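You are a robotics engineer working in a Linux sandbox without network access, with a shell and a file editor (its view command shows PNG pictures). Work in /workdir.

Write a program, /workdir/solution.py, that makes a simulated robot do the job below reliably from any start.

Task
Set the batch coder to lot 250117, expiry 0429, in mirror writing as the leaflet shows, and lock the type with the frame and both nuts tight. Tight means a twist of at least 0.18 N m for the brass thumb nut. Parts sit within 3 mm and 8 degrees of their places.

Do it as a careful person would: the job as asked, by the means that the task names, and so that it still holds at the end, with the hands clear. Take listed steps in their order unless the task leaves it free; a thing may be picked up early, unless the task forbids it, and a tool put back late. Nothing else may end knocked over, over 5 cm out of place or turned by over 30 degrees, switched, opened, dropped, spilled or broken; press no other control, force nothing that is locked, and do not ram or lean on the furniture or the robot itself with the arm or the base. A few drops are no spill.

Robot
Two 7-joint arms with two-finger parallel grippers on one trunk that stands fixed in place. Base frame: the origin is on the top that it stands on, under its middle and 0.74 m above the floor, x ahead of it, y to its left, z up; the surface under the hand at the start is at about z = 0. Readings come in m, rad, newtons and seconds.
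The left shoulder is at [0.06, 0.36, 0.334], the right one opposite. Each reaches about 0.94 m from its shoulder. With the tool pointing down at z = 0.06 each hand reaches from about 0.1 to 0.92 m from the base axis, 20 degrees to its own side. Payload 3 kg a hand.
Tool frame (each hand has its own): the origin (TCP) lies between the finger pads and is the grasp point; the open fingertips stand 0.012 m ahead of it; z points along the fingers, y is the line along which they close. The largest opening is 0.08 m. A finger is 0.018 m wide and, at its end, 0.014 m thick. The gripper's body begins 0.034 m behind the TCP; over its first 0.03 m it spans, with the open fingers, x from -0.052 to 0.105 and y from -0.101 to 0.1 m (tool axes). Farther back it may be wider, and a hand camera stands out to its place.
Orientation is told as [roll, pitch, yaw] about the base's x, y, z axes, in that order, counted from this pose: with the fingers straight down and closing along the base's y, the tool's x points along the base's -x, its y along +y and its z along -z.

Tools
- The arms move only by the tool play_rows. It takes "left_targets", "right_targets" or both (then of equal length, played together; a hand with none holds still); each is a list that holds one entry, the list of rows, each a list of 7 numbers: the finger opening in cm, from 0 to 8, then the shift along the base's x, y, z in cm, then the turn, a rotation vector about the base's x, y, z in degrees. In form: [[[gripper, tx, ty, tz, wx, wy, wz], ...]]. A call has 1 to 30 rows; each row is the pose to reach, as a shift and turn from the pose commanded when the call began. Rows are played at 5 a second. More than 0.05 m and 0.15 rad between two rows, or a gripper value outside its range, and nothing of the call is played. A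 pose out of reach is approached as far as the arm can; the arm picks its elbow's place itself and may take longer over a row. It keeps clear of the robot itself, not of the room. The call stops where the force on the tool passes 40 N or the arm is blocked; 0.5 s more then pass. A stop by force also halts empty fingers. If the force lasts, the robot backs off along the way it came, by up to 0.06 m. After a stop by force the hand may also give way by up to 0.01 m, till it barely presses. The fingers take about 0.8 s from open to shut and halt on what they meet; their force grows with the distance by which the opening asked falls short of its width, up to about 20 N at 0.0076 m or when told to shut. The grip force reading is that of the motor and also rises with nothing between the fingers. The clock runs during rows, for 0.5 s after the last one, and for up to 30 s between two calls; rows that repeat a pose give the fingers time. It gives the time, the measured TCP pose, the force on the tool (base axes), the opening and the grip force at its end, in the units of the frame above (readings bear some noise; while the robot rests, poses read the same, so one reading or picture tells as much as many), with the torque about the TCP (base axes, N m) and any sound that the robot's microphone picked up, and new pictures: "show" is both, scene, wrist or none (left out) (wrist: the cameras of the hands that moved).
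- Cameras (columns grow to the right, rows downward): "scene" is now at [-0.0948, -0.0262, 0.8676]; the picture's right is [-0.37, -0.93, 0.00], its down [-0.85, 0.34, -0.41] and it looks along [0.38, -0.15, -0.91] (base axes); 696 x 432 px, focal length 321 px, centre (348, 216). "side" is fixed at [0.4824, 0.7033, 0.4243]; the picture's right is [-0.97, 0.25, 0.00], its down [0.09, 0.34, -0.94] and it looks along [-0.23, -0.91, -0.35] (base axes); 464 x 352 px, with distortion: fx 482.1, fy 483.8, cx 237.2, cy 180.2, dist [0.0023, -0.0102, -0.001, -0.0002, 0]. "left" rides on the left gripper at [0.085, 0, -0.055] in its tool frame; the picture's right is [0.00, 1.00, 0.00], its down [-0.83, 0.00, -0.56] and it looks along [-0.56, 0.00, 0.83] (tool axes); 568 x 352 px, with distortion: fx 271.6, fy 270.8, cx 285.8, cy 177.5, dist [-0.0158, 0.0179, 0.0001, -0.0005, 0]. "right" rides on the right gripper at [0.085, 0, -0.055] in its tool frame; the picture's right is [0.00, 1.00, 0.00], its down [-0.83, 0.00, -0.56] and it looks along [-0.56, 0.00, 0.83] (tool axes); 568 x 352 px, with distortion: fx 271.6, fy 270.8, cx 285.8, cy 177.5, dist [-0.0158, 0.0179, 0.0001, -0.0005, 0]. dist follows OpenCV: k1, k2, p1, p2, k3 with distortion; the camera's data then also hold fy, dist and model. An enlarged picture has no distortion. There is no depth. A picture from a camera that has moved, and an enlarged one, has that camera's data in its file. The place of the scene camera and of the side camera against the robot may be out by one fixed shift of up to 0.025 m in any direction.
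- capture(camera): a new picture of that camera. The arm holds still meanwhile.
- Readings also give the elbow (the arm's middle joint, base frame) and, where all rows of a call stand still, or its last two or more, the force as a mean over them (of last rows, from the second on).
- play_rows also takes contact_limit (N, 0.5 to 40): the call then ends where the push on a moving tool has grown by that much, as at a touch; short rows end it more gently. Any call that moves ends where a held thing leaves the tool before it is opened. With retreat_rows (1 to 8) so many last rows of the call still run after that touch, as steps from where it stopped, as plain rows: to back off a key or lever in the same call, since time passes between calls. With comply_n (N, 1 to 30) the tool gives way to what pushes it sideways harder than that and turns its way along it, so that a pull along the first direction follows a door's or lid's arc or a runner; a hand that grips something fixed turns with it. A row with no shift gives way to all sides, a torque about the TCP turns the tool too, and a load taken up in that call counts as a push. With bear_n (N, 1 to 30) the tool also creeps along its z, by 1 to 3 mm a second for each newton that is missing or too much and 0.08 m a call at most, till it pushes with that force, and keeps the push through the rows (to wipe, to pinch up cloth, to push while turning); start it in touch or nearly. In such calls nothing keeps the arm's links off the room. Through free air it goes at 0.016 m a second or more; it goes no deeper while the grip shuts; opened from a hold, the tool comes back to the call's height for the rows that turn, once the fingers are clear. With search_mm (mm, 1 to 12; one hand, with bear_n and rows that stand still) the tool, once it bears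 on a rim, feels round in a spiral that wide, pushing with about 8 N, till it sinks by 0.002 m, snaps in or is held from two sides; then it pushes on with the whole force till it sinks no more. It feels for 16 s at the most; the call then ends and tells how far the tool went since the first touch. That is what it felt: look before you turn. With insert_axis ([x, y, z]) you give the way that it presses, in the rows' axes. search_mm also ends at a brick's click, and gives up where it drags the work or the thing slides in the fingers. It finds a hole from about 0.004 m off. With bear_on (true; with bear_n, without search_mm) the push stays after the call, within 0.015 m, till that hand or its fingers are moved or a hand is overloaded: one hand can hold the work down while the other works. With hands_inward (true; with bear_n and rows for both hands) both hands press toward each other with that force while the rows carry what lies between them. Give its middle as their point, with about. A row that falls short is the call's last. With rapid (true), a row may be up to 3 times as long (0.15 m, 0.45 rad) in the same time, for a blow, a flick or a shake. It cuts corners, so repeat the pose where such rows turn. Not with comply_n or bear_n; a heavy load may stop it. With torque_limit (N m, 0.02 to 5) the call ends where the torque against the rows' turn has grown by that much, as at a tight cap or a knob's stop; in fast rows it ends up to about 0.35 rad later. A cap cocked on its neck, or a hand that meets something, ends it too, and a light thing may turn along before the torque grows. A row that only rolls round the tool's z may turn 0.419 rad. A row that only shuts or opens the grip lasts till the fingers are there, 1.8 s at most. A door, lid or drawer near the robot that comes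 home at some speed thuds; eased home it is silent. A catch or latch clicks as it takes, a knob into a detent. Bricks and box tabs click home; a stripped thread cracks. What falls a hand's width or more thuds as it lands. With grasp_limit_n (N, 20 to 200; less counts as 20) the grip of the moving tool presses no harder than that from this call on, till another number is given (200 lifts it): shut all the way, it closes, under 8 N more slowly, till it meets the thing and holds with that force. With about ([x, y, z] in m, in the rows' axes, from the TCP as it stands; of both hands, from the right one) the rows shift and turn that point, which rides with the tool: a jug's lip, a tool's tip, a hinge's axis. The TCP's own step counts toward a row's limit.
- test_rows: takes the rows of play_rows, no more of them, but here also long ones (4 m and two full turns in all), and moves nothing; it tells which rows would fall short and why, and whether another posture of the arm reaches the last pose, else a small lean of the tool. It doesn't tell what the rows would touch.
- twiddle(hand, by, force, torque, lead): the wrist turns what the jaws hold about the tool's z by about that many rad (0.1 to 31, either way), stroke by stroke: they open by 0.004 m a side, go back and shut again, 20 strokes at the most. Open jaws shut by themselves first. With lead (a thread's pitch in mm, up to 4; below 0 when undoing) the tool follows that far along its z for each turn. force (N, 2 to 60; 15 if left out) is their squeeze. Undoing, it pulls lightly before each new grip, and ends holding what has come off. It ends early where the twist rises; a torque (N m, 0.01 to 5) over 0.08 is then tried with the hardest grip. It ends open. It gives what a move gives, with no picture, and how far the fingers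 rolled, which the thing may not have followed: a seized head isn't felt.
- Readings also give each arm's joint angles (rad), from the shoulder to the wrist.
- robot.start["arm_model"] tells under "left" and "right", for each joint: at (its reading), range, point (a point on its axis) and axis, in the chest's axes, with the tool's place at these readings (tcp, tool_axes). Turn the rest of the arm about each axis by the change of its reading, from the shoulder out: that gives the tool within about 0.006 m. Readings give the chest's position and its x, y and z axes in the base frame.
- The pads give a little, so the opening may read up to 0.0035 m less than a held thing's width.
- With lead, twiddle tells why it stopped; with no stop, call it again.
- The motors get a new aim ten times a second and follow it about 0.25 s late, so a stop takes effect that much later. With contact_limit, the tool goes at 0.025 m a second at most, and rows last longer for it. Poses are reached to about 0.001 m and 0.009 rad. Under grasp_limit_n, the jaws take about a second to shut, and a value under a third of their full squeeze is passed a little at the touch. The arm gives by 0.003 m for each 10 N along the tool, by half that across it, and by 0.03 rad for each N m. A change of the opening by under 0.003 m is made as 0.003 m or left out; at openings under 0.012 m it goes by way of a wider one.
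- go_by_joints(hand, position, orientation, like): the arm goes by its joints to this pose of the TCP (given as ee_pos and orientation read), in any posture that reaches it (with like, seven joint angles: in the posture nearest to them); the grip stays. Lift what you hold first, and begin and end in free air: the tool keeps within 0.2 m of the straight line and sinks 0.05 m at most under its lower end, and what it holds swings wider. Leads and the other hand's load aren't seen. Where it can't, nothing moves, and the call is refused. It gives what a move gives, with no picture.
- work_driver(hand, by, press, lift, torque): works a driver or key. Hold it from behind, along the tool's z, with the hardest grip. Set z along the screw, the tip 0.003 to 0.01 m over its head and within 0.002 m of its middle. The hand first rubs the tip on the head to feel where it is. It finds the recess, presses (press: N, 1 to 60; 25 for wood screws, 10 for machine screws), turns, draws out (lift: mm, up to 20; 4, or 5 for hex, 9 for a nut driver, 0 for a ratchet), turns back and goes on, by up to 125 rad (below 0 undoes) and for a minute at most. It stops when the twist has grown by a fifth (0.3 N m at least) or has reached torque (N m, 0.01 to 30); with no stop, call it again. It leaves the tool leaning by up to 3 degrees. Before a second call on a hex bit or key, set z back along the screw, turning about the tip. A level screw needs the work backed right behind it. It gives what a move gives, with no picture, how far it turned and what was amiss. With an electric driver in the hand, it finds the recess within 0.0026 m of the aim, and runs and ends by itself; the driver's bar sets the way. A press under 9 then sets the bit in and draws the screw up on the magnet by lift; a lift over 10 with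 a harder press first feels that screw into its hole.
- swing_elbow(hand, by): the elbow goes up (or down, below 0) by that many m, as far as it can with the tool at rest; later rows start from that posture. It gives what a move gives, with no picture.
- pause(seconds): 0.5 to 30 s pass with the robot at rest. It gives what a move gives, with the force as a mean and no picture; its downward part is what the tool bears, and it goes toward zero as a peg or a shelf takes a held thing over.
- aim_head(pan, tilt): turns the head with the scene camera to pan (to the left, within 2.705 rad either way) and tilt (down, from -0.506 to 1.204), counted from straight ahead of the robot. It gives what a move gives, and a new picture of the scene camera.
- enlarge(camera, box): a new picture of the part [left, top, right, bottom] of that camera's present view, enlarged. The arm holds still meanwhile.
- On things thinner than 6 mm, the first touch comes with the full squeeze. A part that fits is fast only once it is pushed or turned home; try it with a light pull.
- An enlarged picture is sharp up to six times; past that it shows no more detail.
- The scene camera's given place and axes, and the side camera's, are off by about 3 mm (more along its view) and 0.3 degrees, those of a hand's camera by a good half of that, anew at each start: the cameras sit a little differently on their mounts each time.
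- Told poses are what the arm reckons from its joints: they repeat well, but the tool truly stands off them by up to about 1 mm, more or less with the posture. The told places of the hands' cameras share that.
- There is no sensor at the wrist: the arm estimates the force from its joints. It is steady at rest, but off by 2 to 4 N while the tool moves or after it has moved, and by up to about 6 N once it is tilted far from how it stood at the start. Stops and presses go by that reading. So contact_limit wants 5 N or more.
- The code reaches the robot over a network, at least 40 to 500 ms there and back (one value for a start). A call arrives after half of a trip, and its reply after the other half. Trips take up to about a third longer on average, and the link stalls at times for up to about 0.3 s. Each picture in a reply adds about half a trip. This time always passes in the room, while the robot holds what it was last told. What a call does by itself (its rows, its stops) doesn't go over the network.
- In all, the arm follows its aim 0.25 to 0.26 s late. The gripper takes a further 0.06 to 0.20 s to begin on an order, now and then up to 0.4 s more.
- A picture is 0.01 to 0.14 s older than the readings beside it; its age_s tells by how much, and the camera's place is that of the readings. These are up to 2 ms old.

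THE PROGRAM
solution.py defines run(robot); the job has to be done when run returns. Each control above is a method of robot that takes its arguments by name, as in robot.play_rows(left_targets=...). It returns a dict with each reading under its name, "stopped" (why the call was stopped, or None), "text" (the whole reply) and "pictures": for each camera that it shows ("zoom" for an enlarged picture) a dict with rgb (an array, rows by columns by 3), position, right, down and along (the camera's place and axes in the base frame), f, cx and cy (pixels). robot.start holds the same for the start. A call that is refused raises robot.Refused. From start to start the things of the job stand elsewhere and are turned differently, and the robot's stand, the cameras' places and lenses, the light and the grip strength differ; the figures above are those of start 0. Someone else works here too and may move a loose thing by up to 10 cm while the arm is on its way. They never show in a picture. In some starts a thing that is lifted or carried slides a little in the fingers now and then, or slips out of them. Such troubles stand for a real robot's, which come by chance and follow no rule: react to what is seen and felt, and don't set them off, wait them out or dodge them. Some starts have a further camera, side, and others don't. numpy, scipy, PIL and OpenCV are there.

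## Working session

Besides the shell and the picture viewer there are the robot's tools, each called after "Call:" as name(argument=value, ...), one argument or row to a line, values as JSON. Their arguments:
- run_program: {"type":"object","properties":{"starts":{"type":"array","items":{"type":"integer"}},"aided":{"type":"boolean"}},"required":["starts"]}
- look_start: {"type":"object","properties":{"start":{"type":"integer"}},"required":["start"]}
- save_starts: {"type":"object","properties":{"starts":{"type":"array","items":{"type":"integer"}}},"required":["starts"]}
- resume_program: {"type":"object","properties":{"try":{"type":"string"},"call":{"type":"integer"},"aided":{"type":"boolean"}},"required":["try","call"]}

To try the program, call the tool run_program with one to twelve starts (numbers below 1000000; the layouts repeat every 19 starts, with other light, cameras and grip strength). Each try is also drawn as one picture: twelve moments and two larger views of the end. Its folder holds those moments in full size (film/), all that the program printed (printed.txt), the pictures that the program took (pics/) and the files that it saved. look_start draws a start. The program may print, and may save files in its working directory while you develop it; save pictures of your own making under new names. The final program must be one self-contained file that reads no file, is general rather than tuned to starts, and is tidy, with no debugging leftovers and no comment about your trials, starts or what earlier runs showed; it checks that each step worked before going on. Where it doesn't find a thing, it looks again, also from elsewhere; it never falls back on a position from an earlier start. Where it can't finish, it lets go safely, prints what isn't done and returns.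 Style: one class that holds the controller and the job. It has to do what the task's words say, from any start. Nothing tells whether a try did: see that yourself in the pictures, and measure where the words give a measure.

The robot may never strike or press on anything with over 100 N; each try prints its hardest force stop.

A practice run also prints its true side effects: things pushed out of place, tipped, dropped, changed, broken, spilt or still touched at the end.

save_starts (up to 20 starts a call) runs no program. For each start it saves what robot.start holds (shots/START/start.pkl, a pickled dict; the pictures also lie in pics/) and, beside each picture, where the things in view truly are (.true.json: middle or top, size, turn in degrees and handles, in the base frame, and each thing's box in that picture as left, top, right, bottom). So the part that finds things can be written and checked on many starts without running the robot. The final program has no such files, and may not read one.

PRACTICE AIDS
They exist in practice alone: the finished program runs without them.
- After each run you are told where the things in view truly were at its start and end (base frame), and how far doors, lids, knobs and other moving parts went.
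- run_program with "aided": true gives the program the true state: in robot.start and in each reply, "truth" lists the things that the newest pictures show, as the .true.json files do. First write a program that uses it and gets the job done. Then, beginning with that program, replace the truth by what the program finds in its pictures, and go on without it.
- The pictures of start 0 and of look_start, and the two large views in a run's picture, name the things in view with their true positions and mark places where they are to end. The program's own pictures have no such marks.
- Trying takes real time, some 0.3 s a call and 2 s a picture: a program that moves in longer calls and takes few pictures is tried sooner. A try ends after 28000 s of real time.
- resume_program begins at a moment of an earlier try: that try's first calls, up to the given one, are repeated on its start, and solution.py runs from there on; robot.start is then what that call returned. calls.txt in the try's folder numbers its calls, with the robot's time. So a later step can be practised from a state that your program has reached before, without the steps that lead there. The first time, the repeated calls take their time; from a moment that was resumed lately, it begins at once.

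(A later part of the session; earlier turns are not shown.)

```bash
cd /workdir; mkdir -p v; cat > /tmp/m.py <<'E'
import pickle, numpy as np, cv2
for s in range(19):
    st=pickle.load(open(f'shots/{s}/start.pkl','rb'))
    p=st['pictures']['scene']
    print(s,p['rgb'].shape,p['f'],p['position'],p['along'], [k for k in st if k not in('text','pictures','arm_model')][-3:], st['pictures']['side']['position'])
ims=[]
for s in [1,2,3,9]:
    st=pickle.load(open(f'shots/{s}/start.pkl','rb'))
    ims.append(cv2.resize(st['pictures']['scene']['rgb'],(870,540)))
cv2.imwrite('v/a.png',np.vstack([np.hstack(ims[:2]),np.hstack(ims[2:])])[:,:,::-1])
E
python3 /tmp/m.py
```

```text
0 (432, 696, 3) 321.3 [-0.0948 -0.0262  0.8676] [ 0.3834 -0.1538 -0.9107] ['chest position', 'chest axes', 'head pan, tilt'] [0.4824 0.7033 0.4243]
1 (432, 696, 3) 593.5 [0.2428 0.8784 0.7093] [ 0.1334 -0.7704 -0.6235] ['right_elbow', 'chest position', 'chest axes'] [-0.0463 -0.0293  1.0615]
2 (432, 696, 3) 585.5 [0.0472 0.9106 0.6527] [ 0.3153 -0.7591 -0.5696] ['right_elbow', 'chest position', 'chest axes'] [0.2941 1.3948 0.4008]
3 (432, 696, 3) 534.1 [0.2381 0.5999 0.6998] [ 0.0494 -0.7124 -0.7   ] ['right_elbow', 'chest position', 'chest axes'] [-0.0159 -0.1002  0.9712]
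4 (432, 696, 3) 593.5 [0.1549 1.0541 0.8067] [ 0.2053 -0.8088 -0.551 ] ['right_elbow', 'chest position', 'chest axes'] [-0.0843 -0.0248  1.3645]
5 (432, 696, 3) 311.1 [-0.1001 -0.0386  0.8683] [ 0.355  -0.2288 -0.9064] ['chest position', 'chest axes', 'head pan, tilt'] [0.3398 0.7437 0.5434]
6 (432, 696, 3) 524.4 [0.3149 0.7961 0.6088] [ 0.0422 -0.8062 -0.5902] ['right_elbow', 'chest position', 'chest axes'] [ 0.0897 -0.0091  1.0005]
7 (432, 696, 3) 541.0 [0.3411 0.7622 0.6085] [-0.0721 -0.8173 -0.5717] ['right_elbow', 'chest position', 'chest axes'] [0.1025 0.0363 1.0202]
8 (432, 696, 3) 454.9 [0.2804 0.7037 0.7151] [ 0.0184 -0.7123 -0.7017] ['right_elbow', 'chest position', 'chest axes'] [-0.0156  0.0179  1.3433]
9 (432, 696, 3) 593.5 [0.3168 0.9734 0.8401] [-3.000e-04 -8.101e-01 -5.862e-01] ['right_elbow', 'chest position', 'chest axes'] [ 0.0386 -0.1174  1.0367]
10 (432, 696, 3) 556.4 [0.1247 0.7    0.637 ] [ 0.2549 -0.7528 -0.6068] ['right_elbow', 'chest position', 'chest axes'] [0.529  1.5085 0.6055]
11 (432, 696, 3) 593.5 [0.1702 0.6955 0.7675] [ 0.2432 -0.6565 -0.7141] ['right_elbow', 'chest position', 'chest axes'] [0.0389 0.0968 1.0183]
12 (432, 696, 3) 521.0 [0.0962 0.6134 0.7292] [ 0.3302 -0.6835 -0.651 ] ['right_elbow', 'chest position', 'chest axes'] [0.4923 1.1223 0.4427]
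13 (432, 696, 3) 492.3 [0.2309 0.6859 0.7431] [ 0.0657 -0.6919 -0.719 ] ['right_elbow', 'chest position', 'chest axes'] [-0.085   1.1419  0.5338]
14 (432, 696, 3) 478.4 [0.094  0.6153 0.6975] [ 0.2629 -0.6734 -0.6909] ['right_elbow', 'chest position', 'chest axes'] [0.4104 1.1344 0.4292]
15 (432, 696, 3) 559.5 [0.5411 0.6904 0.6675] [-0.2962 -0.7383 -0.6059] ['right_elbow', 'chest position', 'chest axes'] [0.0406 0.1858 1.0114]
16 (432, 696, 3) 541.8 [0.2423 0.6847 0.6272] [ 0.1545 -0.8337 -0.5302] ['right_elbow', 'chest position', 'chest axes'] [ 0.0111 -0.0922  1.0384]
17 (432, 696, 3) 524.7 [-0.1025 -0.2657  0.8989] [ 0.5108  0.3995 -0.7612] ['right_elbow', 'chest position', 'chest axes'] [0.4273 0.9478 0.4499]
18 (432, 696, 3) 491.0 [0.264  0.6142 0.8132] [-0.0225 -0.6412 -0.767 ] ['right_elbow', 'chest position', 'chest axes'] [ 0.1039 -0.2233  1.0242]
```

View /workdir/v/a.png

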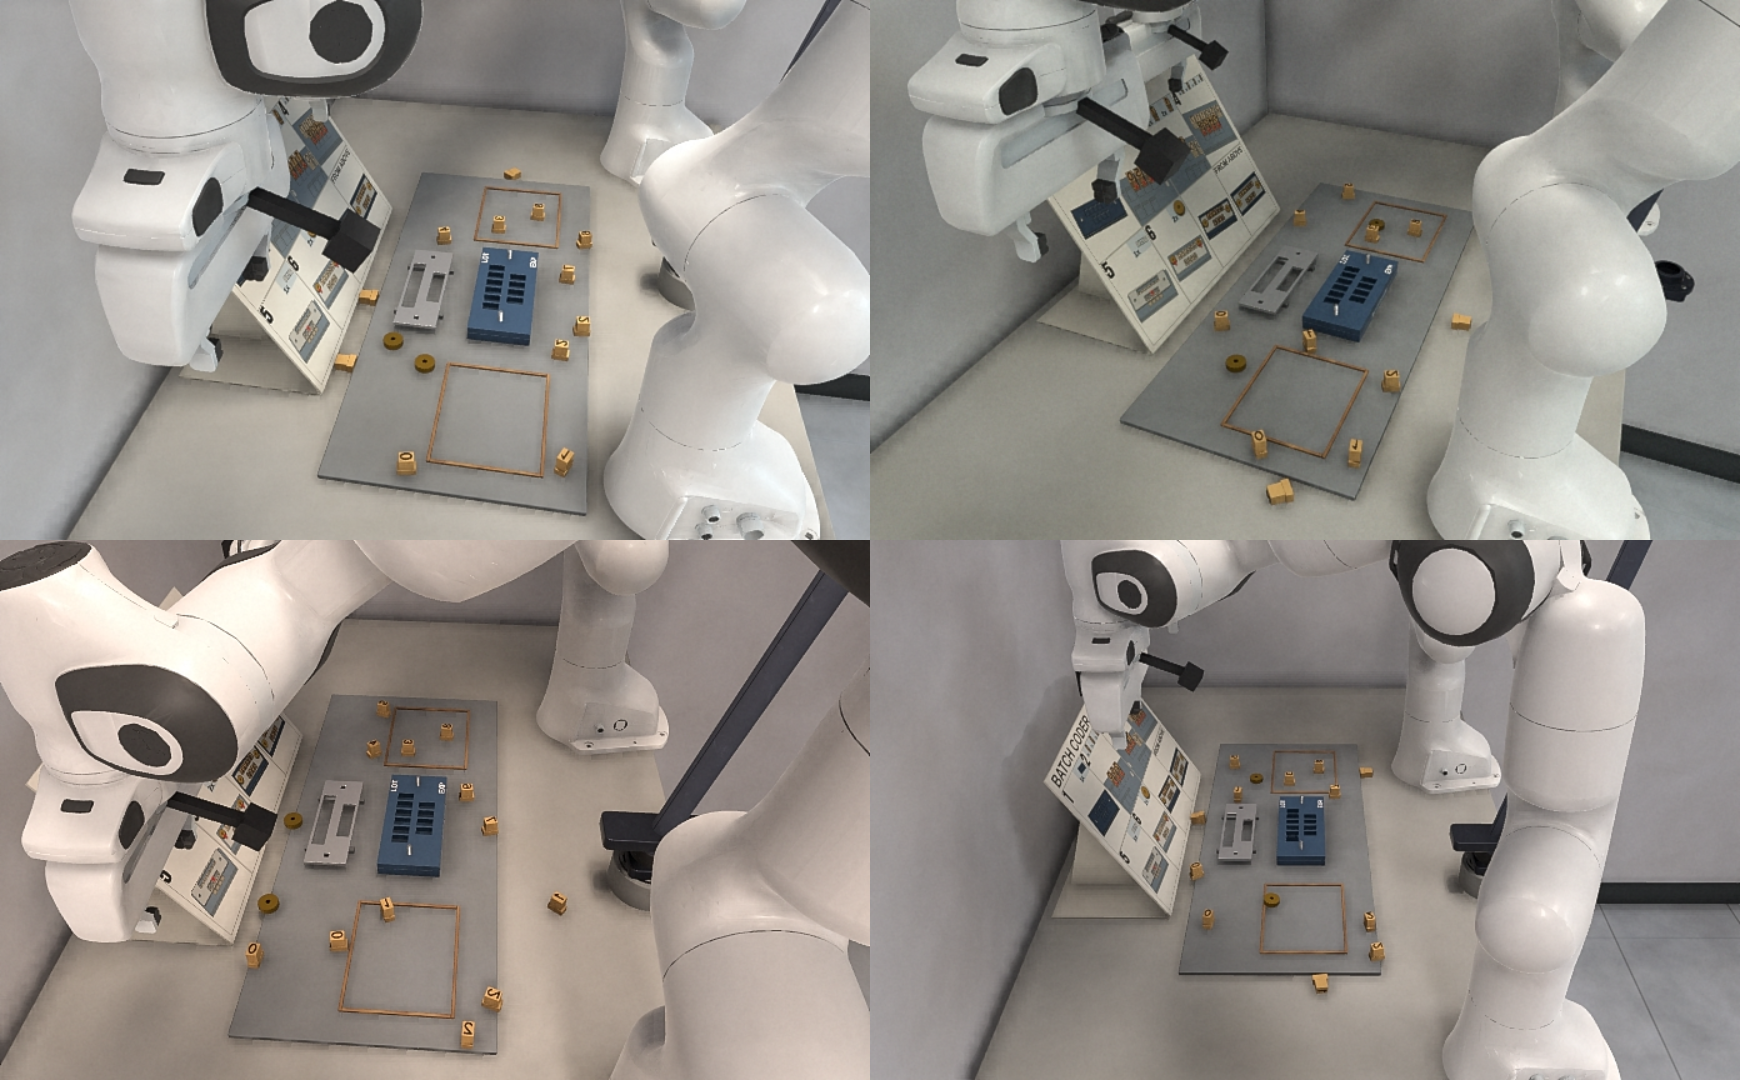

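```bash
cd /workdir; cat > solution.py <<'E'
import numpy as np, cv2, os, sys, time
from scipy.spatial.transform import Rotation as Rot
R0=np.diag([-1.,1,-1])
def rot(rpy): return Rot.from_euler('xyz',rpy).as_matrix()@R0
class J:
    def __init__(s,robot):
        s.r=robot; s.st=robot.start
    def pose(s,h): return np.array(s.st[h+'_ee_pos']), rot(s.st[h+'_orientation'])
    def move(s,h,p,R,g=8,**kw):
        p0,Rr=s.pose(h)
        d=np.array(p)-p0; w=Rot.from_matrix(R@Rr.T).as_rotvec()
        n=int(max(1,np.ceil(max(np.linalg.norm(d)/0.04,np.linalg.norm(w)/0.12))))
        rows=[[g,*(d*100*k/n),*np.degrees(w*k/n)] for k in range(1,n+1)]
        rows=[[float(x) for x in r] for r in rows]
        s.st=s.r.play_rows(**{h+'_targets':[rows]},**kw)
        print(s.st['text'])
def run(robot):
    print(os.getcwd(), os.listdir('.'), sys.version, os.path.exists('/workdir/shots'), os.cpu_count())
    j=J(robot)
    print(robot.start.keys())
    z=robot.enlarge(camera='left',box=[0,30,490,290])
    print(z.keys(), z['text'], {k:(v if k!='rgb' else v.shape) for k,v in z['pictures']['zoom'].items()})
    for b in ([30,110,260,240],[240,110,470,240],[70,40,260,130],[250,40,440,130]):
        z=robot.enlarge(camera='left',box=b)
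        print({k:(v if k!='rgb' else v.shape) for k,v in z['pictures']['zoom'].items()})
    j.move('left',[0.33,-0.02,0.2],rot([0,0,0]))
    j.move('left',[0.34,-0.02,0.13],rot([0,np.radians(15),0]),show='wrist')
    robot.enlarge(camera='left',box=[120,0,450,204])
    j.move('left',[0.32,-0.02,0.11],rot([0,0,0]),show='wrist')
    robot.enlarge(camera='left',box=[120,60,450,264])
    j.move('left',[0.43,-0.07,0.11],rot([0,0,0]),show='wrist')
    robot.enlarge(camera='left',box=[120,60,450,264])
    j.move('left',[0.345,0.145,0.09],rot([0,0,0]),show='wrist')
    robot.enlarge(camera='left',box=[236,140,336,220])
    j.move('left',[0.21,0.221,0.09],rot([0,0,0]),show='wrist')
    robot.enlarge(camera='left',box=[236,140,336,220])
    j.move('left',[0.183,0.104,0.08],rot([0,0,0]),show='wrist')
    robot.enlarge(camera='left',box=[236,140,336,220])
    j.move('right',[0.409,-0.192,0.085],rot([0,0,0]),show='wrist')
    robot.enlarge(camera='right',box=[236,140,336,220])
E
```

```text
(no output)
```

Call:
run_program(
  starts=[0],
  aided=true,
)

```text
start 0: the program ran to its end; ended at 20 s after 20 calls; force stops 0; side effects: none; picture: runs/002_start0/film.png
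truly, at the start (base frame, m): blue type holder middle [0.306, -0.02, 0.029], turned 87.0 degrees; figure zero type middle [0.449, 0.174, 0.021], turned -8.0 degrees; figure zero type middle [0.345, 0.145, 0.021], turned -84.0 degrees; figure one type middle [0.488, 0.006, 0.021], turned -5.0 degrees; figure one type middle [0.183, 0.104, 0.007], turned -80.0 degrees; figure two type middle [0.21, 0.221, 0.021], turned -161.0 degrees; figure two type middle [0.278, -0.183, 0.021], turned 131.0 degrees; figure four type middle [0.479, -0.212, 0.021], turned 154.0 degrees; figure five type middle [0.493, -0.306, 0.021], turned 12.0 degrees; figure seven type middle [0.218, -0.399, 0.021], turned 36.0 degrees; figure nine type middle [0.188, -0.282, 0.007], turned 95.0 degrees; locking frame middle [0.435, -0.07, 0.019], turned -90.0 degrees; brass thumb nut middle [0.409, -0.192, 0.014], turned 134.0 degrees; brass thumb nut middle [0.4, -0.284, 0.014], turned 171.0 degrees; coder leaflet middle [0.616, -0.075, 0.133], turned -91.0 degrees; figure eight type middle [0.285, -0.285, 0.021], turned -93.0 degrees
truly, at the end (base frame, m): blue type holder middle [0.306, -0.02, 0.029], turned 87.0 degrees; figure zero type middle [0.449, 0.174, 0.021], turned -8.0 degrees; figure zero type middle [0.345, 0.145, 0.021], turned -84.0 degrees; figure one type middle [0.488, 0.006, 0.021], turned -5.0 degrees; figure one type middle [0.183, 0.104, 0.007], turned -80.0 degrees; figure two type middle [0.21, 0.221, 0.021], turned -161.0 degrees; figure two type middle [0.278, -0.183, 0.021], turned 131.0 degrees; figure four type middle [0.479, -0.212, 0.021], turned 154.0 degrees; figure five type middle [0.493, -0.306, 0.021], turned 12.0 degrees; figure seven type middle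 [0.218, -0.399, 0.021], turned 36.0 degrees; figure nine type middle [0.188, -0.282, 0.007], turned 95.0 degrees; locking frame middle [0.435, -0.07, 0.019], turned -90.0 degrees; brass thumb nut middle [0.431, -0.244, 0.014], turned 133.0 degrees; brass thumb nut middle [0.4, -0.284, 0.014], turned 171.0 degrees; figure three type middle [0.345, -0.239, 0.021], turned -88.0 degrees; coder work board middle [0.35, -0.07, 0.008], turned -90.0 degrees
62, 0.0901]
left_orientation: [0.004, 0.004, 0.001]
left_ft_force: [-0.8, 0.1, 0.5]
left_ft_torque: [-0.07, 0.02, -0.07]
left_width: 0.08
left_grasp_force: 0.1
left_joint angles: [-0.321, -1.1, 1.632, 3.032, 1.571, 1.098, -0.194]
left_elbow: [-0.1831, 0.1921, 0.4729]
left hand out of reach, approached as far as the arm can: row 3 (row 3: joint 4 at its end (1 is at the shoulder); short by 0.01 m and 0.0 rad)
right_ee_pos: [0.3925, -0.4036, 0.3462]
right_orientation: [0.0, 0.0, 0.002]
right_ft_force: [0.2, 1.9, -0.1]
right_ft_torque: [-0.21, -0.04, 0.1]
right_width: 0.08
right_grasp_force: 0.1
right_joint angles: [-0.122, -0.691, -0.007, 2.67, -0.005, 1.162, -0.127]
right_elbow: [-0.0768, -0.3439, 0.63]
left joints allow a turn about the tool's z of: [3.316, -2.269]
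chest position: [0.0001, 0.0, 0.3339]
chest axes: [[1.0, 0.0, 0.0], [0.0, 1.0, 0.0], [0.0, 0.0, 1.0]]
head pan, tilt: [-0.382, 1.145]
t: 16.4
left_ee_pos: [0.1828, 0.1039, 0.0798]
left_orientation: [0.0, 0.0, -0.002]
left_ft_force: [0.5, 1.1, 0.0]
left_ft_torque: [-0.06, 0.11, -0.08]
left_width: 0.08
left_grasp_force: 0.0
left_joint angles: [-0.058, -1.08, 1.698, 2.93, 1.583, 1.066, 0.182]
left_elbow: [-0.2191, 0.262, 0.4731]
right_ee_pos: [0.3924, -0.4037, 0.3462]
right_orientation: [0.0, 0.0, 0.002]
right_ft_force: [0.3, 1.8, -0.1]
right_ft_torque: [-0.2, -0.03, 0.1]
right_width: 0.08
right_grasp_force: 0.0
right_joint angles: [-0.122, -0.691, -0.007, 2.67, -0.005, 1.162, -0.127]
right_elbow: [-0.0768, -0.3439, 0.63]
left joints allow a turn about the tool's z of: [3.84, -1.745]
chest position: [0.0001, 0.0, 0.3339]
chest axes: [[1.0, 0.0, 0.0], [0.0, 1.0, 0.0], [0.0, 0.0, 1.0]]
head pan, tilt: [-0.382, 1.145]
t: 19.2
left_ee_pos: [0.1831, 0.1042, 0.0799]
left_orientation: [-0.002, 0.004, -0.002]
left_ft_force: [0.2, 0.6, 0.5]
left_ft_torque: [-0.05, 0.11, -0.07]
left_width: 0.08
left_grasp_force: 0.0
left_joint angles: [-0.059, -1.079, 1.696, 2.93, 1.585, 1.068, 0.176]
left_elbow: [-0.218, 0.2611, 0.4738]
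right_ee_pos: [0.4087, -0.1923, 0.085]
right_orientation: [-0.003, 0.002, 0.0]
right_ft_force: [1.1, 0.7, 0.9]
right_ft_torque: [-0.09, 0.08, 0.0]
right_width: 0.08
right_grasp_force: 0.1
right_joint angles: [0.075, 0.115, 0.34, 2.758, -0.148, 0.281, 0.555]
right_elbow: [0.1711, -0.3242, 0.6389]
right joints allow a turn about the tool's z of: [1.571, -4.887]
chest position: [0.0001, 0.0, 0.3339]
chest axes: [[1.0, 0.0, 0.0], [0.0, 1.0, 0.0], [0.0, 0.0, 1.0]]
head pan, tilt: [-0.382, 1.145]
```

```bash
cd /workdir; ls -R runs | head -80; head -c 3500 runs/002_start0/printed.txt; cat runs/002_start0/calls.txt | cut -c1-200
```

```text
runs:
002_start0

runs/002_start0:
calls.txt
film
film.png
pics
printed.txt
solution.py

runs/002_start0/film:
00_0s.png
01_0s.png
02_5s.png
03_5s.png
04_5s.png
05_10s.png
06_10s.png
07_16s.png
08_16s.png
09_16s.png
10_20s.png
11_20s.png

runs/002_start0/pics:
000_left.json
000_left.png
000_right.json
000_right.png
000_scene.json
000_scene.png
000_side.json
000_side.png
001_zoom.json
001_zoom.png
002_zoom.json
002_zoom.png
003_zoom.json
003_zoom.png
004_zoom.json
004_zoom.png
005_zoom.json
005_zoom.png
007_left.json
007_left.png
008_zoom.json
008_zoom.png
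010_left.json
010_left.png
011_zoom.json
011_zoom.png
012_left.json
012_left.png
013_zoom.json
013_zoom.png
014_left.json
014_left.png
016_zoom.json
016_zoom.png
017_left.json
017_left.png
018_zoom.json
018_zoom.png
019_left.json
019_left.png
021_zoom.json
021_zoom.png
022_right.json
022_right.png
023_zoom.json
023_zoom.png
/workdir/runs/002_start0 ['.link', 'solution.py', 'printed.txt', 'pics'] 3.13.15 (main, Aug  5 2026, 12:25:43) [GCC 15.3.0] True 2
dict_keys(['stopped', 'text', 't', 'left_ee_pos', 'left_orientation', 'left_ft_force', 'left_ft_torque', 'left_width', 'left_grasp_force', 'left_joint angles', 'left_elbow', 'right_ee_pos', 'right_orientation', 'right_ft_force', 'right_ft_torque', 'right_width', 'right_grasp_force', 'right_joint angles', 'right_elbow', 'chest position', 'chest axes', 'head pan, tilt', 'truth', 'pictures', 'arm_model'])
dict_keys(['stopped', 'text', '1.16 times; it has an f, cx and cy of its own', 'truth', 'pictures']) 1.16 times; it has an f, cx and cy of its own {'position': array([ 0.4729, -0.0425,  0.4186]), 'right': array([-5.e-04,  1.e+00,  5.e-04]), 'down': array([8.273e-01, 1.000e-04, 5.618e-01]), 'along': array([ 5.618e-01,  7.000e-04, -8.273e-01]), 'f': 315.4, 'cx': 329.8, 'cy': 195.9, 'age_s': 0.093, 'rgb': (351, 568, 3)}
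{'position': array([ 0.4729, -0.0426,  0.4186]), 'right': array([-3.e-04,  1.e+00,  4.e-04]), 'down': array([0.8272, 0.    , 0.5619]), 'along': array([ 5.619e-01,  4.000e-04, -8.272e-01]), 'f': 671.8, 'cx': 631.8, 'cy': 181.6, 'age_s': 0.11, 'rgb': (351, 568, 3)}
{'position': array([ 0.4729, -0.0425,  0.4186]), 'right': array([-3.e-04,  1.e+00,  3.e-04]), 'down': array([0.8272, 0.    , 0.562 ]), 'along': array([ 5.620e-01,  4.000e-04, -8.272e-01]), 'f': 668.3, 'cx': 112.6, 'cy': 181.6, 'age_s': 0.081, 'rgb': (351, 568, 3)}
{'position': array([ 0.473 , -0.0425,  0.4185]), 'right': array([-3.e-04,  1.e+00,  4.e-04]), 'down': array([0.8272, 0.    , 0.5619]), 'along': array([ 5.619e-01,  4.000e-04, -8.272e-01]), 'f': 810.8, 'cx': 645.0, 'cy': 453.1, 'age_s': 0.099, 'rgb': (351, 568, 3)}
{'position': array([ 0.473 , -0.0426,  0.4185]), 'right': array([-7.e-04,  1.e+00,  4.e-04]), 'down': array([8.272e-01, 4.000e-04, 5.619e-01]), 'along': array([ 5.619e-01,  7.000e-04, -8.272e-01]), 'f': 808.8, 'cx': 106.7, 'cy': 452.5, 'age_s': 0.093, 'rgb': (351, 568, 3)}
t: 3.5
left_ee_pos: [0.3302, -0.0204, 0.1999]
left_orientation: [-0.002, -0.002, 0.004]
left_ft_force: [0.1, -0.4, 0.4]
left_ft_torque: [0.06, 0.14, 0.07]
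left_width: 0.08
left_grasp_force: 0.0
left_joint angles: [0.684, -0.035, 0.269, 2.492, 0.012, 0.681, 0.948]
left_elbow: [0.0989, 0.3, 0.6529]
right_ee_pos: [0.3925, -0.4036, 0.3463]
right_orientation: [0.0, 0.0, 0.002]
right_ft_force: [0.0, -0.1, 0.0]
right_ft_torque: [0.0, 0.0, 0.0]
right_width: 0.08
right_grasp_force: 0.0
right_joint angles: [-0.122, -0.691, -0.007, 2.67, -0.005, 1.162, -0.127]
right_elbow: [-0.0768, -0.3439, 0.63]
left joints allow a turn about the tool's z of: [4.538, -1.047]
chest position: [0.0001, 0.0, 0.3339]
chest axes: [[1.0, 0.0, 0.0], [0.0, 1.0, 0.0], [0.0, 0.0, 1.0]]
head pan, tilt: [-0.382, 1.145]
t: 4.8
left_ee_pos: [0.34, -0.0205, 0.1309]
left_orientation: [0.0, 0.267, -0.005]
left_ft_force: [0.6, 0.6, 1.1]
left_ft_torque: [-0.17, 0.16, 0.05]
left_width: 0.08
left_grasp_force: 0.1
left_joint angles: [0.628, 0.211, 0.253, 2.367, 0.222, 0.756, 0.702]
left_elbow: [0.164, 0.2577, 0.6261]
right_ee_pos: [0.3925, -0.4037, 0.3463]
right_orientation: [-0.002, 0.0, 0.002]
right_ft_force: [0.1, -0.2, -0.2]
right_ft_torque: [0.03, 0.01, 0.01]
right_width: 0.08
right_grasp_force: 0.1
right_joint angles: [-0.122, -0.691, -0.007, 2.67, -0.005, 1.162, -0.127]
right_elbow: [-0.0768, -0.3439, 0.63]
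left joints allow a turn about the tool's z of: [5.236, -1.396]
chest position: [0.001 0.1 s enlarge
2 0.4 s enlarge
3 0.6 s enlarge
4 0.9 s enlarge
5 1.1 s enlarge
6 3.5 s play_rows
7 4.8 s play_rows
8 5.1 s enlarge
9 6.4 s play_rows
10 6.7 s enlarge
11 8.3 s play_rows
12 8.5 s enlarge
13 10.5 s play_rows
14 10.7 s enlarge
15 14.7 s play_rows
16 15.0 s enlarge
17 16.4 s play_rows
18 16.6 s enlarge
19 19.2 s play_rows
20 19.4 s enlarge
```

```bash
cd /workdir; cat > mont.py <<'E'
import sys, cv2, numpy as np
def mont(files,out,cols=2,rot=False,scale=1.0):
    ims=[cv2.imread(f) if isinstance(f,str) else f for f in files]
    if rot: ims=[i[::-1,::-1] for i in ims]
    ims=[cv2.resize(np.ascontiguousarray(i),None,fx=scale,fy=scale,interpolation=cv2.INTER_CUBIC if scale>1 else cv2.INTER_AREA) for i in ims]
    H=max(i.shape[0] for i in ims); W=max(i.shape[1] for i in ims)
    rows=(len(ims)+cols-1)//cols
    o=np.zeros((rows*H,cols*W,3),np.uint8)
    for k,i in enumerate(ims):
        o[k//cols*H:k//cols*H+i.shape[0],k%cols*W:k%cols*W+i.shape[1]]=i
        if isinstance(files[k],str): cv2.putText(o,files[k].split('/')[-1][:-4],(k%cols*W+3,k//cols*H+14),0,0.5,(0,255,255),1)
    cv2.imwrite(out,o)
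if __name__=='__main__':
    a=sys.argv[1:]
    mont(a[4:],a[0],int(a[1]),a[2]=='r',float(a[3]))
E
P=runs/002_start0/pics; python3 mont.py v/a.png 2 r 1.5 $P/003_zoom.png $P/002_zoom.png $P/005_zoom.png $P/004_zoom.png;  python3 mont.py v/b.png 3 r 1 $P/007_left.png $P/008_zoom.png $P/010_left.png $P/011_zoom.png $P/012_left.png $P/013_zoom.png $P/016_zoom.png $P/018_zoom.png $P/021_zoom.png $P/023_zoom.png $P/019_left.png $P/022_right.png
```

```text
(no output)
```

View /workdir/v/a.png

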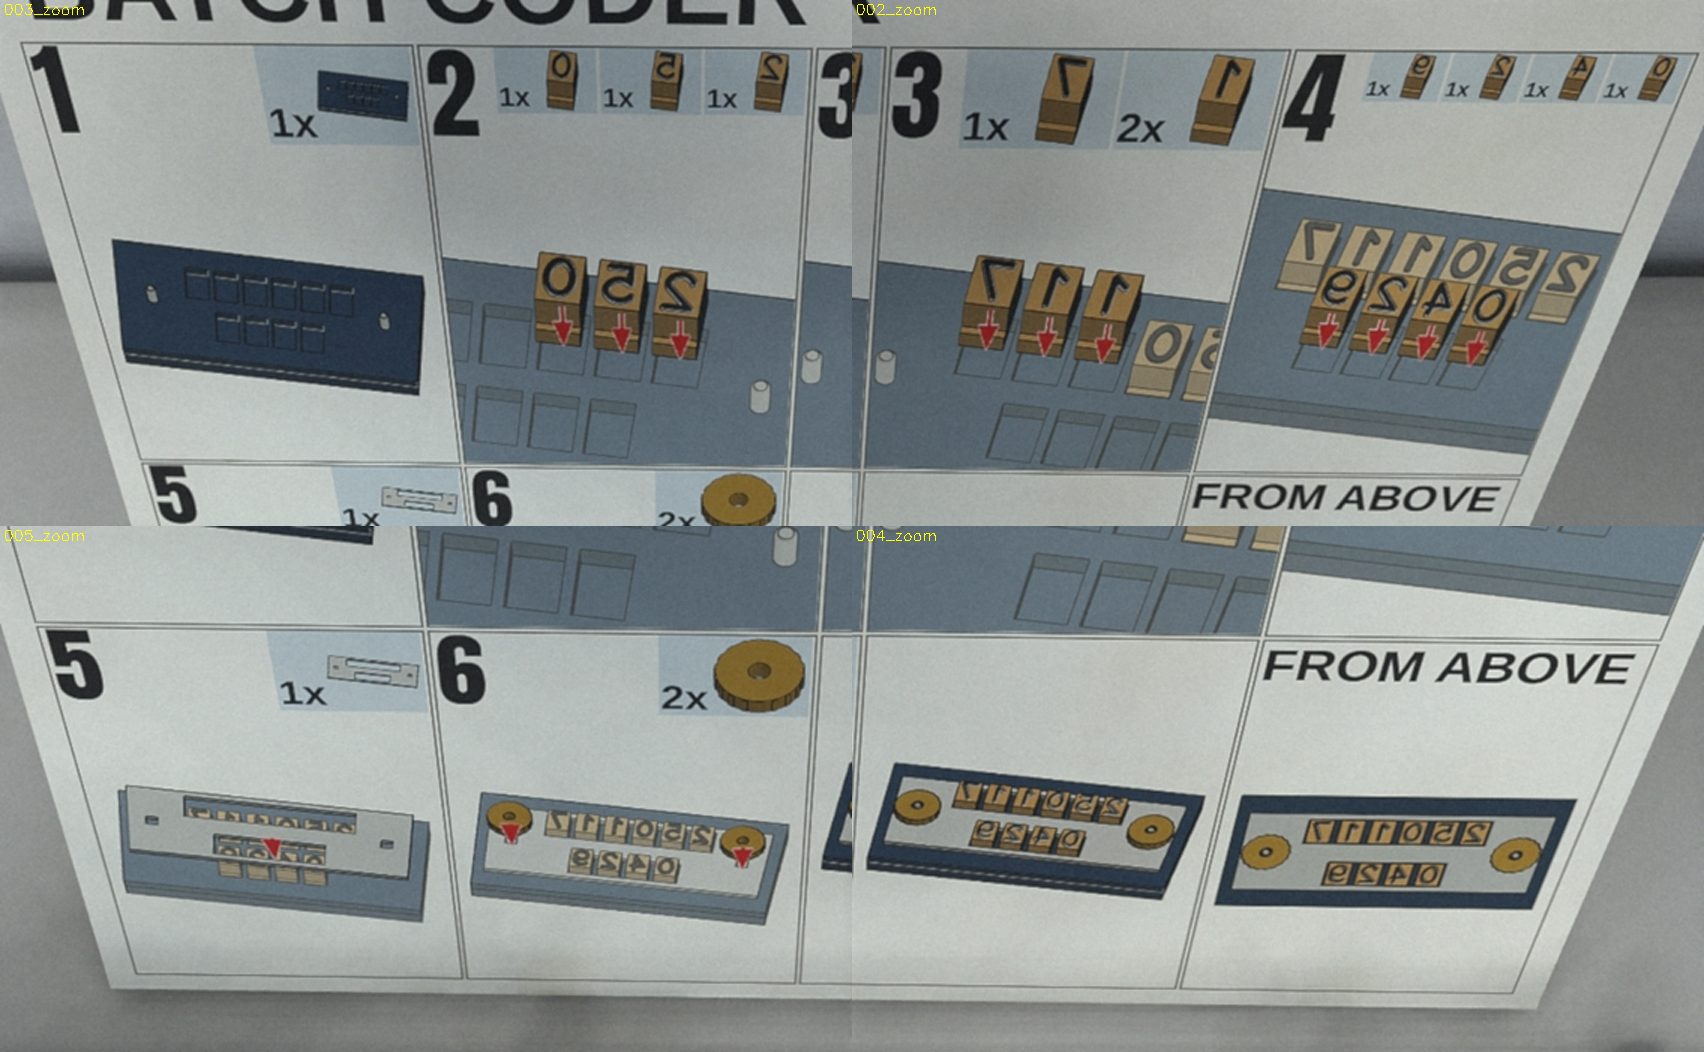

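View /workdir/v/b.png

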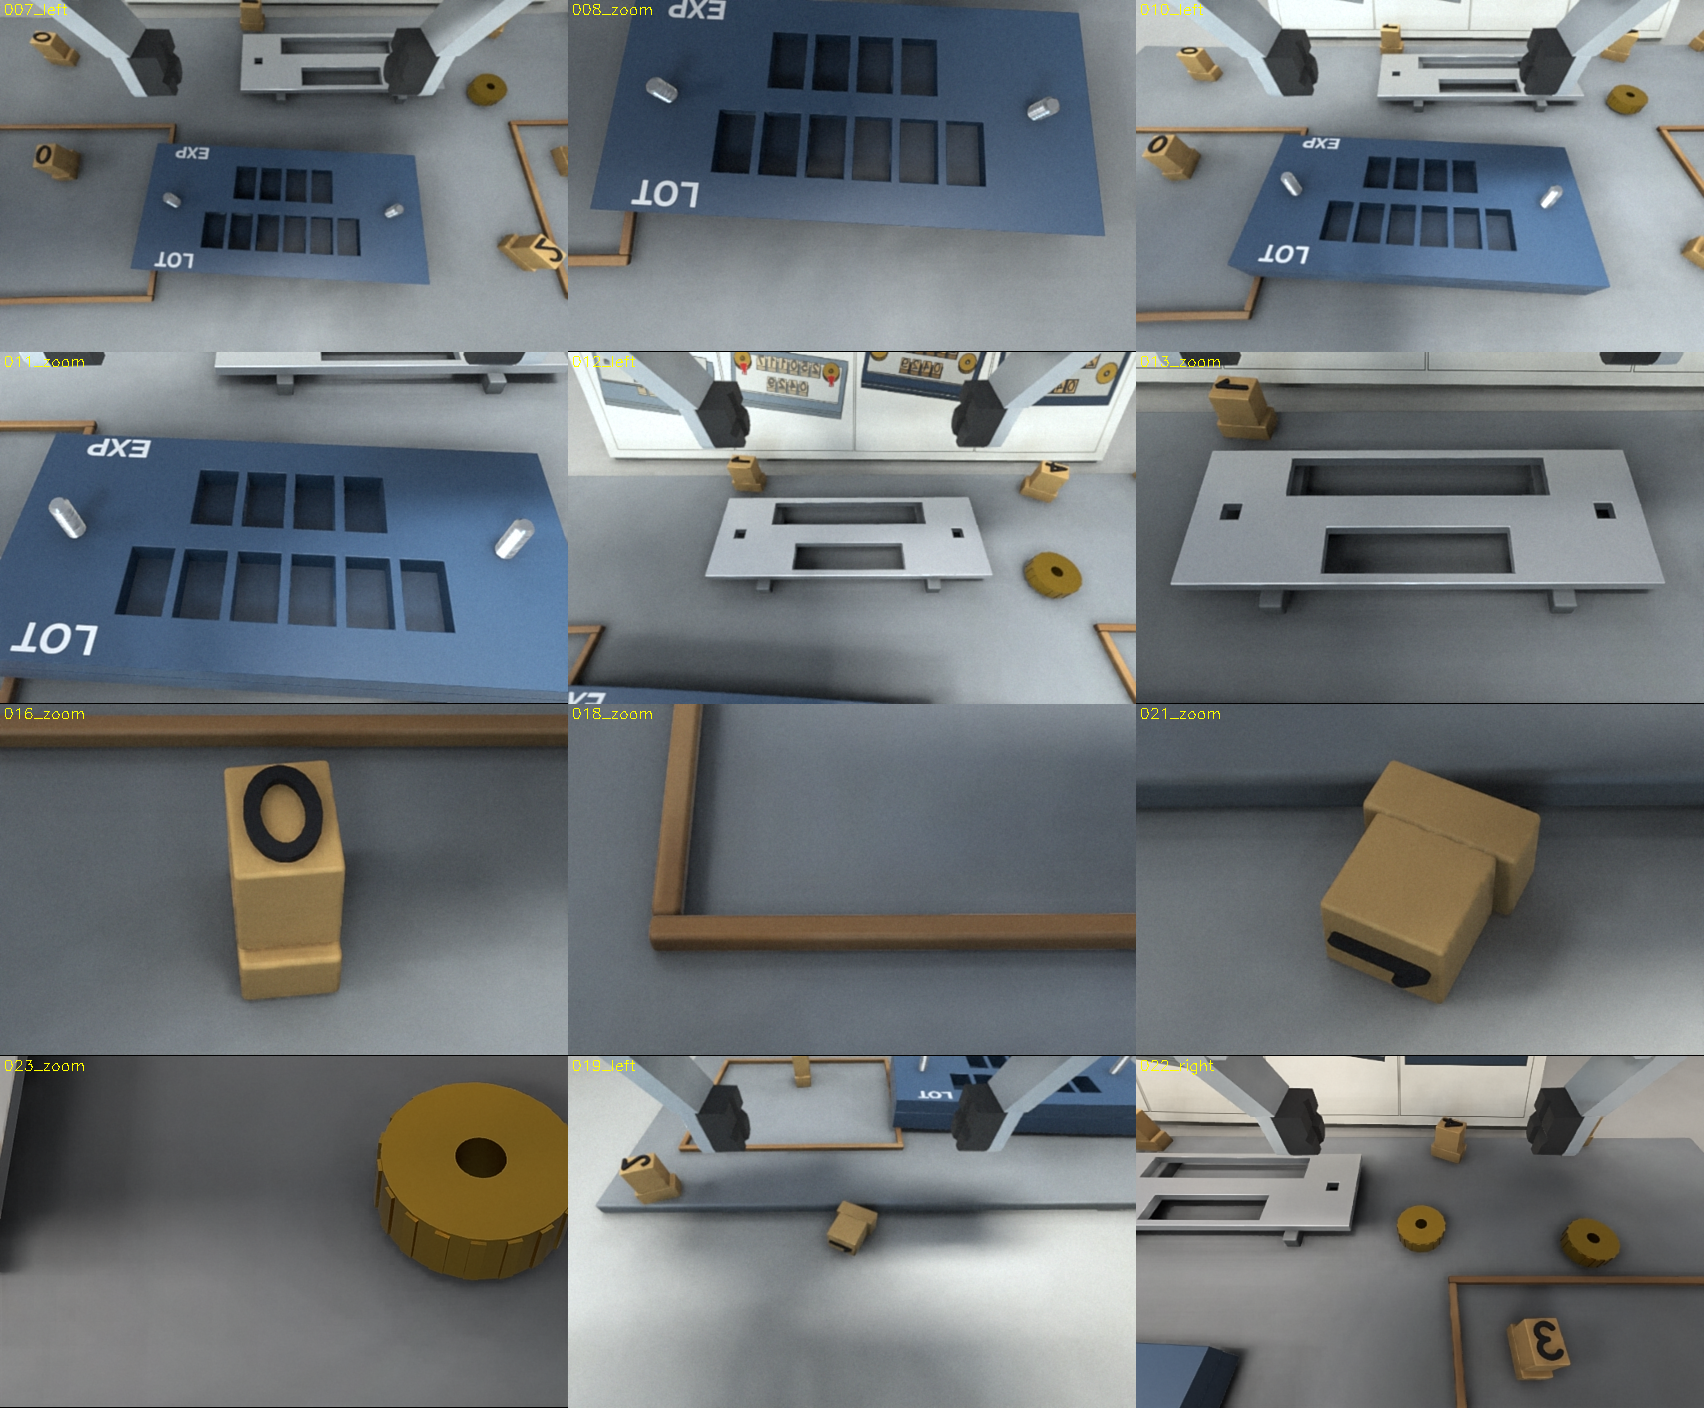

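```bash
cd /workdir; cat > dev.py <<'E'
import numpy as np, cv2, os, sys, time, pickle
from scipy.spatial.transform import Rotation as Rot
R0=np.diag([-1.,1,-1])
def rot(rpy): return Rot.from_euler('xyz',rpy).as_matrix()@R0
def rotd(r,p,y): return rot(np.radians([r,p,y]))
class J:
    def __init__(s,robot):
        s.r=robot; s.st=robot.start; s.log=[]; s.g={'left':8,'right':8}
    def pose(s,h): return np.array(s.st[h+'_ee_pos']), rot(s.st[h+'_orientation'])
    def brief(s,h,tag=''):
        st=s.st
        extra=[l for l in st['text'].split('\n') if not any(l.startswith(k) for k in ('t:','left_','right_','chest','head','left joints','right joints'))]
        print(tag,st['t'],h,st[h+'_ee_pos'],st[h+'_orientation'],'F',st[h+'_ft_force'],'T',st[h+'_ft_torque'],'w',st[h+'_width'],st[h+'_grasp_force'],st['stopped'],extra)
    def move(s,h,p,R,g=None,step=0.04,hold=0,**kw):
        if g is not None: s.g[h]=g
        g=s.g[h]
        p0,Rr=s.pose(h)
        d=np.array(p)-p0; w=Rot.from_matrix(R@Rr.T).as_rotvec()
        n=int(max(1,np.ceil(max(np.linalg.norm(d)/step,np.linalg.norm(w)/0.12))))
        rows=[[g,*(d*100*k/n),*np.degrees(w*k/n)] for k in range(1,n+1)]
        rows=[[float(x) for x in r] for r in rows]; rows+=[rows[-1]]*hold
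        s.st=s.r.play_rows(**{h+'_targets':[rows]},**kw)
        s.brief(h,'move'); return s.st
    def rel(s,h,d=(0,0,0),w=(0,0,0),g=None,n=1,hold=0,**kw):
        if g is not None: s.g[h]=g
        rows=[[float(s.g[h]),*[float(x*100*k/n) for x in d],*[float(x*k/n) for x in w]] for k in range(1,n+1)]; rows+=[rows[-1]]*hold
        s.st=s.r.play_rows(**{h+'_targets':[rows]},**kw)
        s.brief(h,'rel'); return s.st
    def keep(s,tag,res,cam):
        s.log.append(dict(tag=tag,pic=res['pictures'][cam],st={k:v for k,v in s.st.items() if k not in('pictures','text')},truth=res.get('truth')))
        return res['pictures'][cam]
    def cap(s,cam,tag=''):
        res=s.r.capture(camera=cam); return s.keep(tag,res,cam)
    def zoom(s,cam,box,tag=''):
        res=s.r.enlarge(camera=cam,box=[int(round(b)) for b in box]); return s.keep(tag,res,'zoom')
    def zoomat(s,h,P,half,tag=''):
        p,R=s.pose(h); c=p+R@np.array([0.085,0,-0.055]); v=R.T@(np.array(P)-c)
        z=v@[-0.5621,0,0.8271]; u=285.8+271.6*v[1]/z; w=177.5+270.8*(v@[-0.8271,0,-0.5621])/z
        hw=max(47,half*271/z); hh=hw*352/568
        u=np.clip(u,hw,568-hw); w=np.clip(w,hh,352-hh)
        return s.zoom(h,[u-hw,w-hh,u+hw,w+hh],tag)
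    def save(s): pickle.dump(s.log,open('log.pkl','wb'))
E
cat > solution.py <<'E'
import sys; sys.path.insert(0,'/workdir')
from dev import *
def run(robot):
    j=J(robot)
    j.move('left',[0.36,0.12,0.25],rotd(0,0,0))
    j.move('right',[0.36,-0.16,0.25],rotd(0,-56,90))
    j.cap('right','hand'); j.zoomat('right',[0.35,0.12,0.28],0.13,'handz')
    j.move('left',[0.36,0.12,0.25],rotd(0,0,90),g=1.7,hold=3)
    j.cap('right','hand2'); j.zoomat('right',[0.36,0.12,0.28],0.13,'hand2z'); j.zoomat('right',[0.36,0.12,0.255],0.04,'finger')
    j.cap('left','own17'); j.zoom('left',[216,250,356,336],'own17z')
    j.move('left',[0.36,0.12,0.25],rotd(0,0,0),hold=3)
    j.zoomat('right',[0.36,0.11,0.255],0.04,'finger2')
    j.move('right',[0.39,-0.4,0.3],rotd(0,0,0))
    j.g['left']=8
    # holder from several sides
    for yaw,pitch in [(0,0),(0,20),(-90,0),(-45,10),(60,0),(90,0)]:
        R=rotd(0,pitch,yaw); 
        c=np.array([0.32,-0.07,0.03])-R@np.array([-0.5621,0,0.8271])*0.2-R@np.array([0.085,0,-0.055])
        j.move('left',c,R,hold=2)
        j.zoomat('left',[0.32,-0.07,0.03],0.11,'holder')
        if yaw in (0,90) and pitch==0:
            j.zoomat('left',[0.32,-0.07+0.07,0.04],0.03,'stud')
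            j.zoomat('left',[0.32,-0.07,0.03],0.04,'pocket')
    for yaw,pitch in [(60,10),(0,20),(0,0),(-60,10)]:
        R=rotd(0,pitch,yaw); 
        c=np.array([0.435,-0.07,0.02])-R@np.array([-0.5621,0,0.8271])*0.2-R@np.array([0.085,0,-0.055])
        j.move('left',c,R,hold=2)
        j.zoomat('left',[0.435,-0.07,0.02],0.1,'frame')
    j.save()
E
```

```text
(no output)
```

Call:
run_program(
  starts=[3],
  aided=true,
)

```text
start 3: the program ran to its end; ended at 45 s after 37 calls; force stops 0; side effects: none; picture: runs/003_start3/film.png
truly, at the start (base frame, m): blue type holder middle [0.32, -0.07, 0.029], turned -90.0 degrees; figure zero type middle [0.492, 0.163, 0.021], turned 177.0 degrees; figure zero type middle [0.395, 0.137, 0.021], turned 99.0 degrees; figure one type middle [0.341, 0.085, 0.021], turned 25.0 degrees; figure one type middle [0.122, 0.054, 0.013], turned -125.0 degrees; figure two type middle [0.206, 0.203, 0.021], turned -109.0 degrees; figure two type middle [0.233, 0.247, 0.021], turned 177.0 degrees; figure four type middle [0.4, -0.233, 0.021], turned 128.0 degrees; figure five type middle [0.398, -0.343, 0.021], turned 72.0 degrees; figure seven type middle [0.211, -0.072, 0.021], turned 107.0 degrees; figure nine type middle [0.247, -0.14, 0.021], turned -82.0 degrees; locking frame middle [0.435, -0.07, 0.019], turned -90.0 degrees; brass thumb nut middle [0.496, 0.082, 0.014], turned -84.0 degrees; brass thumb nut middle [0.497, -0.069, 0.014], turned -106.0 degrees; coder leaflet middle [0.625, -0.07, 0.133], turned -90.0 degrees; figure three type middle [0.345, -0.239, 0.021], turned -88.0 degrees
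truly, at the end (base frame, m): blue type holder middle [0.32, -0.07, 0.029], turned -90.0 degrees; figure zero type middle [0.492, 0.163, 0.021], turned 177.0 degrees; figure zero type middle [0.395, 0.137, 0.021], turned 99.0 degrees; figure one type middle [0.341, 0.085, 0.021], turned 25.0 degrees; figure one type middle [0.122, 0.054, 0.013], turned -125.0 degrees; figure two type middle [0.206, 0.203, 0.021], turned -109.0 degrees; figure two type middle [0.233, 0.247, 0.021], turned 177.0 degrees; figure four type middle [0.4, -0.233, 0.021], turned 128.0 degrees; figure five type middle [0.398, -0.343, 0.021], turned 72.0 degrees; figure seven type middle [0.211, -0.072, 0.021], turned 107.0 degrees; figure nine type middle [0.247, -0.14, 0.021], turned -82.0 degrees; locking frame middle [0.435, -0.07, 0.019], turned -90.0 degrees; brass thumb nut middle [0.496, 0.082, 0.014], turned -84.0 degrees; brass thumb nut middle [0.497, -0.069, 0.014], turned -106.0 degrees; coder work board middle [0.35, -0.07, 0.008], turned -90.0 degrees; coder leaflet middle [0.625, -0.07, 0.133], turned -90.0 degrees
move 1.6 left [0.36, 0.1202, 0.2502] [0.002, -0.003, 0.0] F [-0.6, -2.0, 1.1] T [0.2, -0.09, -0.12] w 0.08 0.0 None []
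move 5.2 right [0.3594, -0.1598, 0.25] [-0.005, -0.977, 1.578] F [-1.4, 2.0, -0.2] T [0.35, 0.02, -0.31] w 0.08 0.1 None []
move 9.5 left [0.3603, 0.1201, 0.2497] [0.0, 0.005, 1.571] F [-0.4, -1.8, 2.3] T [0.2, -0.15, -0.06] w 0.0173 0.0 None []
move 14.0 left [0.3596, 0.1197, 0.2503] [-0.003, 0.0, 0.007] F [-1.3, -1.9, 3.1] T [0.25, -0.15, -0.01] w 0.0173 0.1 None []
move 17.7 right [0.3901, -0.4003, 0.3] [-0.001, -0.002, 0.0] F [-2.2, 0.3, 2.2] T [0.0, -0.11, -0.08] w 0.08 0.1 None []
move 19.9 left [0.2926, -0.0701, 0.1401] [0.005, -0.006, -0.005] F [-2.2, -2.1, 3.5] T [0.18, -0.16, 0.09] w 0.08 0.0 None []
move 21.8 left [0.3314, -0.0693, 0.1436] [0.0, 0.352, 0.004] F [-1.5, -1.5, 1.1] T [0.1, -0.31, -0.12] w 0.08 0.1 None []
move 25.7 left [0.3207, -0.0432, 0.1404] [0.004, -0.002, -1.573] F [-1.3, -3.1, -1.4] T [0.29, -0.35, -0.1] w 0.08 0.0 None []
move 28.4 left [0.3143, -0.0642, 0.1429] [-0.004, 0.181, -0.789] F [-1.9, -1.7, 1.1] T [0.2, -0.17, -0.12] w 0.08 0.1 None []
move 32.8 left [0.307, -0.0942, 0.1408] [-0.005, -0.004, 1.047] F [-2.1, -0.5, 0.6] T [0.05, -0.28, -0.13] w 0.08 0.0 None []
move 34.9 left [0.3192, -0.0975, 0.1409] [0.003, 0.001, 1.573] F [-1.7, -0.6, 1.0] T [-0.05, -0.22, -0.1] w 0.08 0.0 None []
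move 37.2 left [0.4318, -0.0764, 0.1332] [0.0, 0.174, 1.049] F [-0.6, -3.1, 1.8] T [0.3, -0.1, -0.08] w 0.08 0.0 None []
move 40.1 left [0.4468, -0.0698, 0.1333] [-0.002, 0.345, -0.003] F [-0.8, -1.8, -0.2] T [0.14, -0.26, -0.12] w 0.08 0.0 None []
move 41.8 left [0.4072, -0.0701, 0.1304] [-0.002, 0.007, 0.004] F [-1.2, -1.8, 0.2] T [0.16, -0.15, -0.07] w 0.08 0.0 None []
move 44.6 left [0.4312, -0.0632, 0.1331] [0.007, 0.173, -1.049] F [-2.9, -2.6, 0.1] T [0.21, -0.44, -0.18] w 0.08 0.0 None []
```

```bash
cd /workdir; ls runs; cat > showlog.py <<'E'
import pickle,sys,cv2,numpy as np
from mont import mont
L=pickle.load(open(sys.argv[1]+'/log.pkl','rb'))
idx=eval(sys.argv[2]) if len(sys.argv)>2 else range(len(L))
ims=[]
for i in idx:
    im=np.ascontiguousarray(L[i]['pic']['rgb'][::-1,::-1,::-1]); cv2.putText(im,f"{i} {L[i]['tag']}",(3,14),0,0.5,(0,255,255),1); ims.append(im)
mont(ims,'v/a.png',int(sys.argv[3]) if len(sys.argv)>3 else 3,False,float(sys.argv[4]) if len(sys.argv)>4 else 1)
print(len(L))
E
python3 showlog.py runs/003_start3 "range(15)"
```

```text
002_start0
003_start3
22
```

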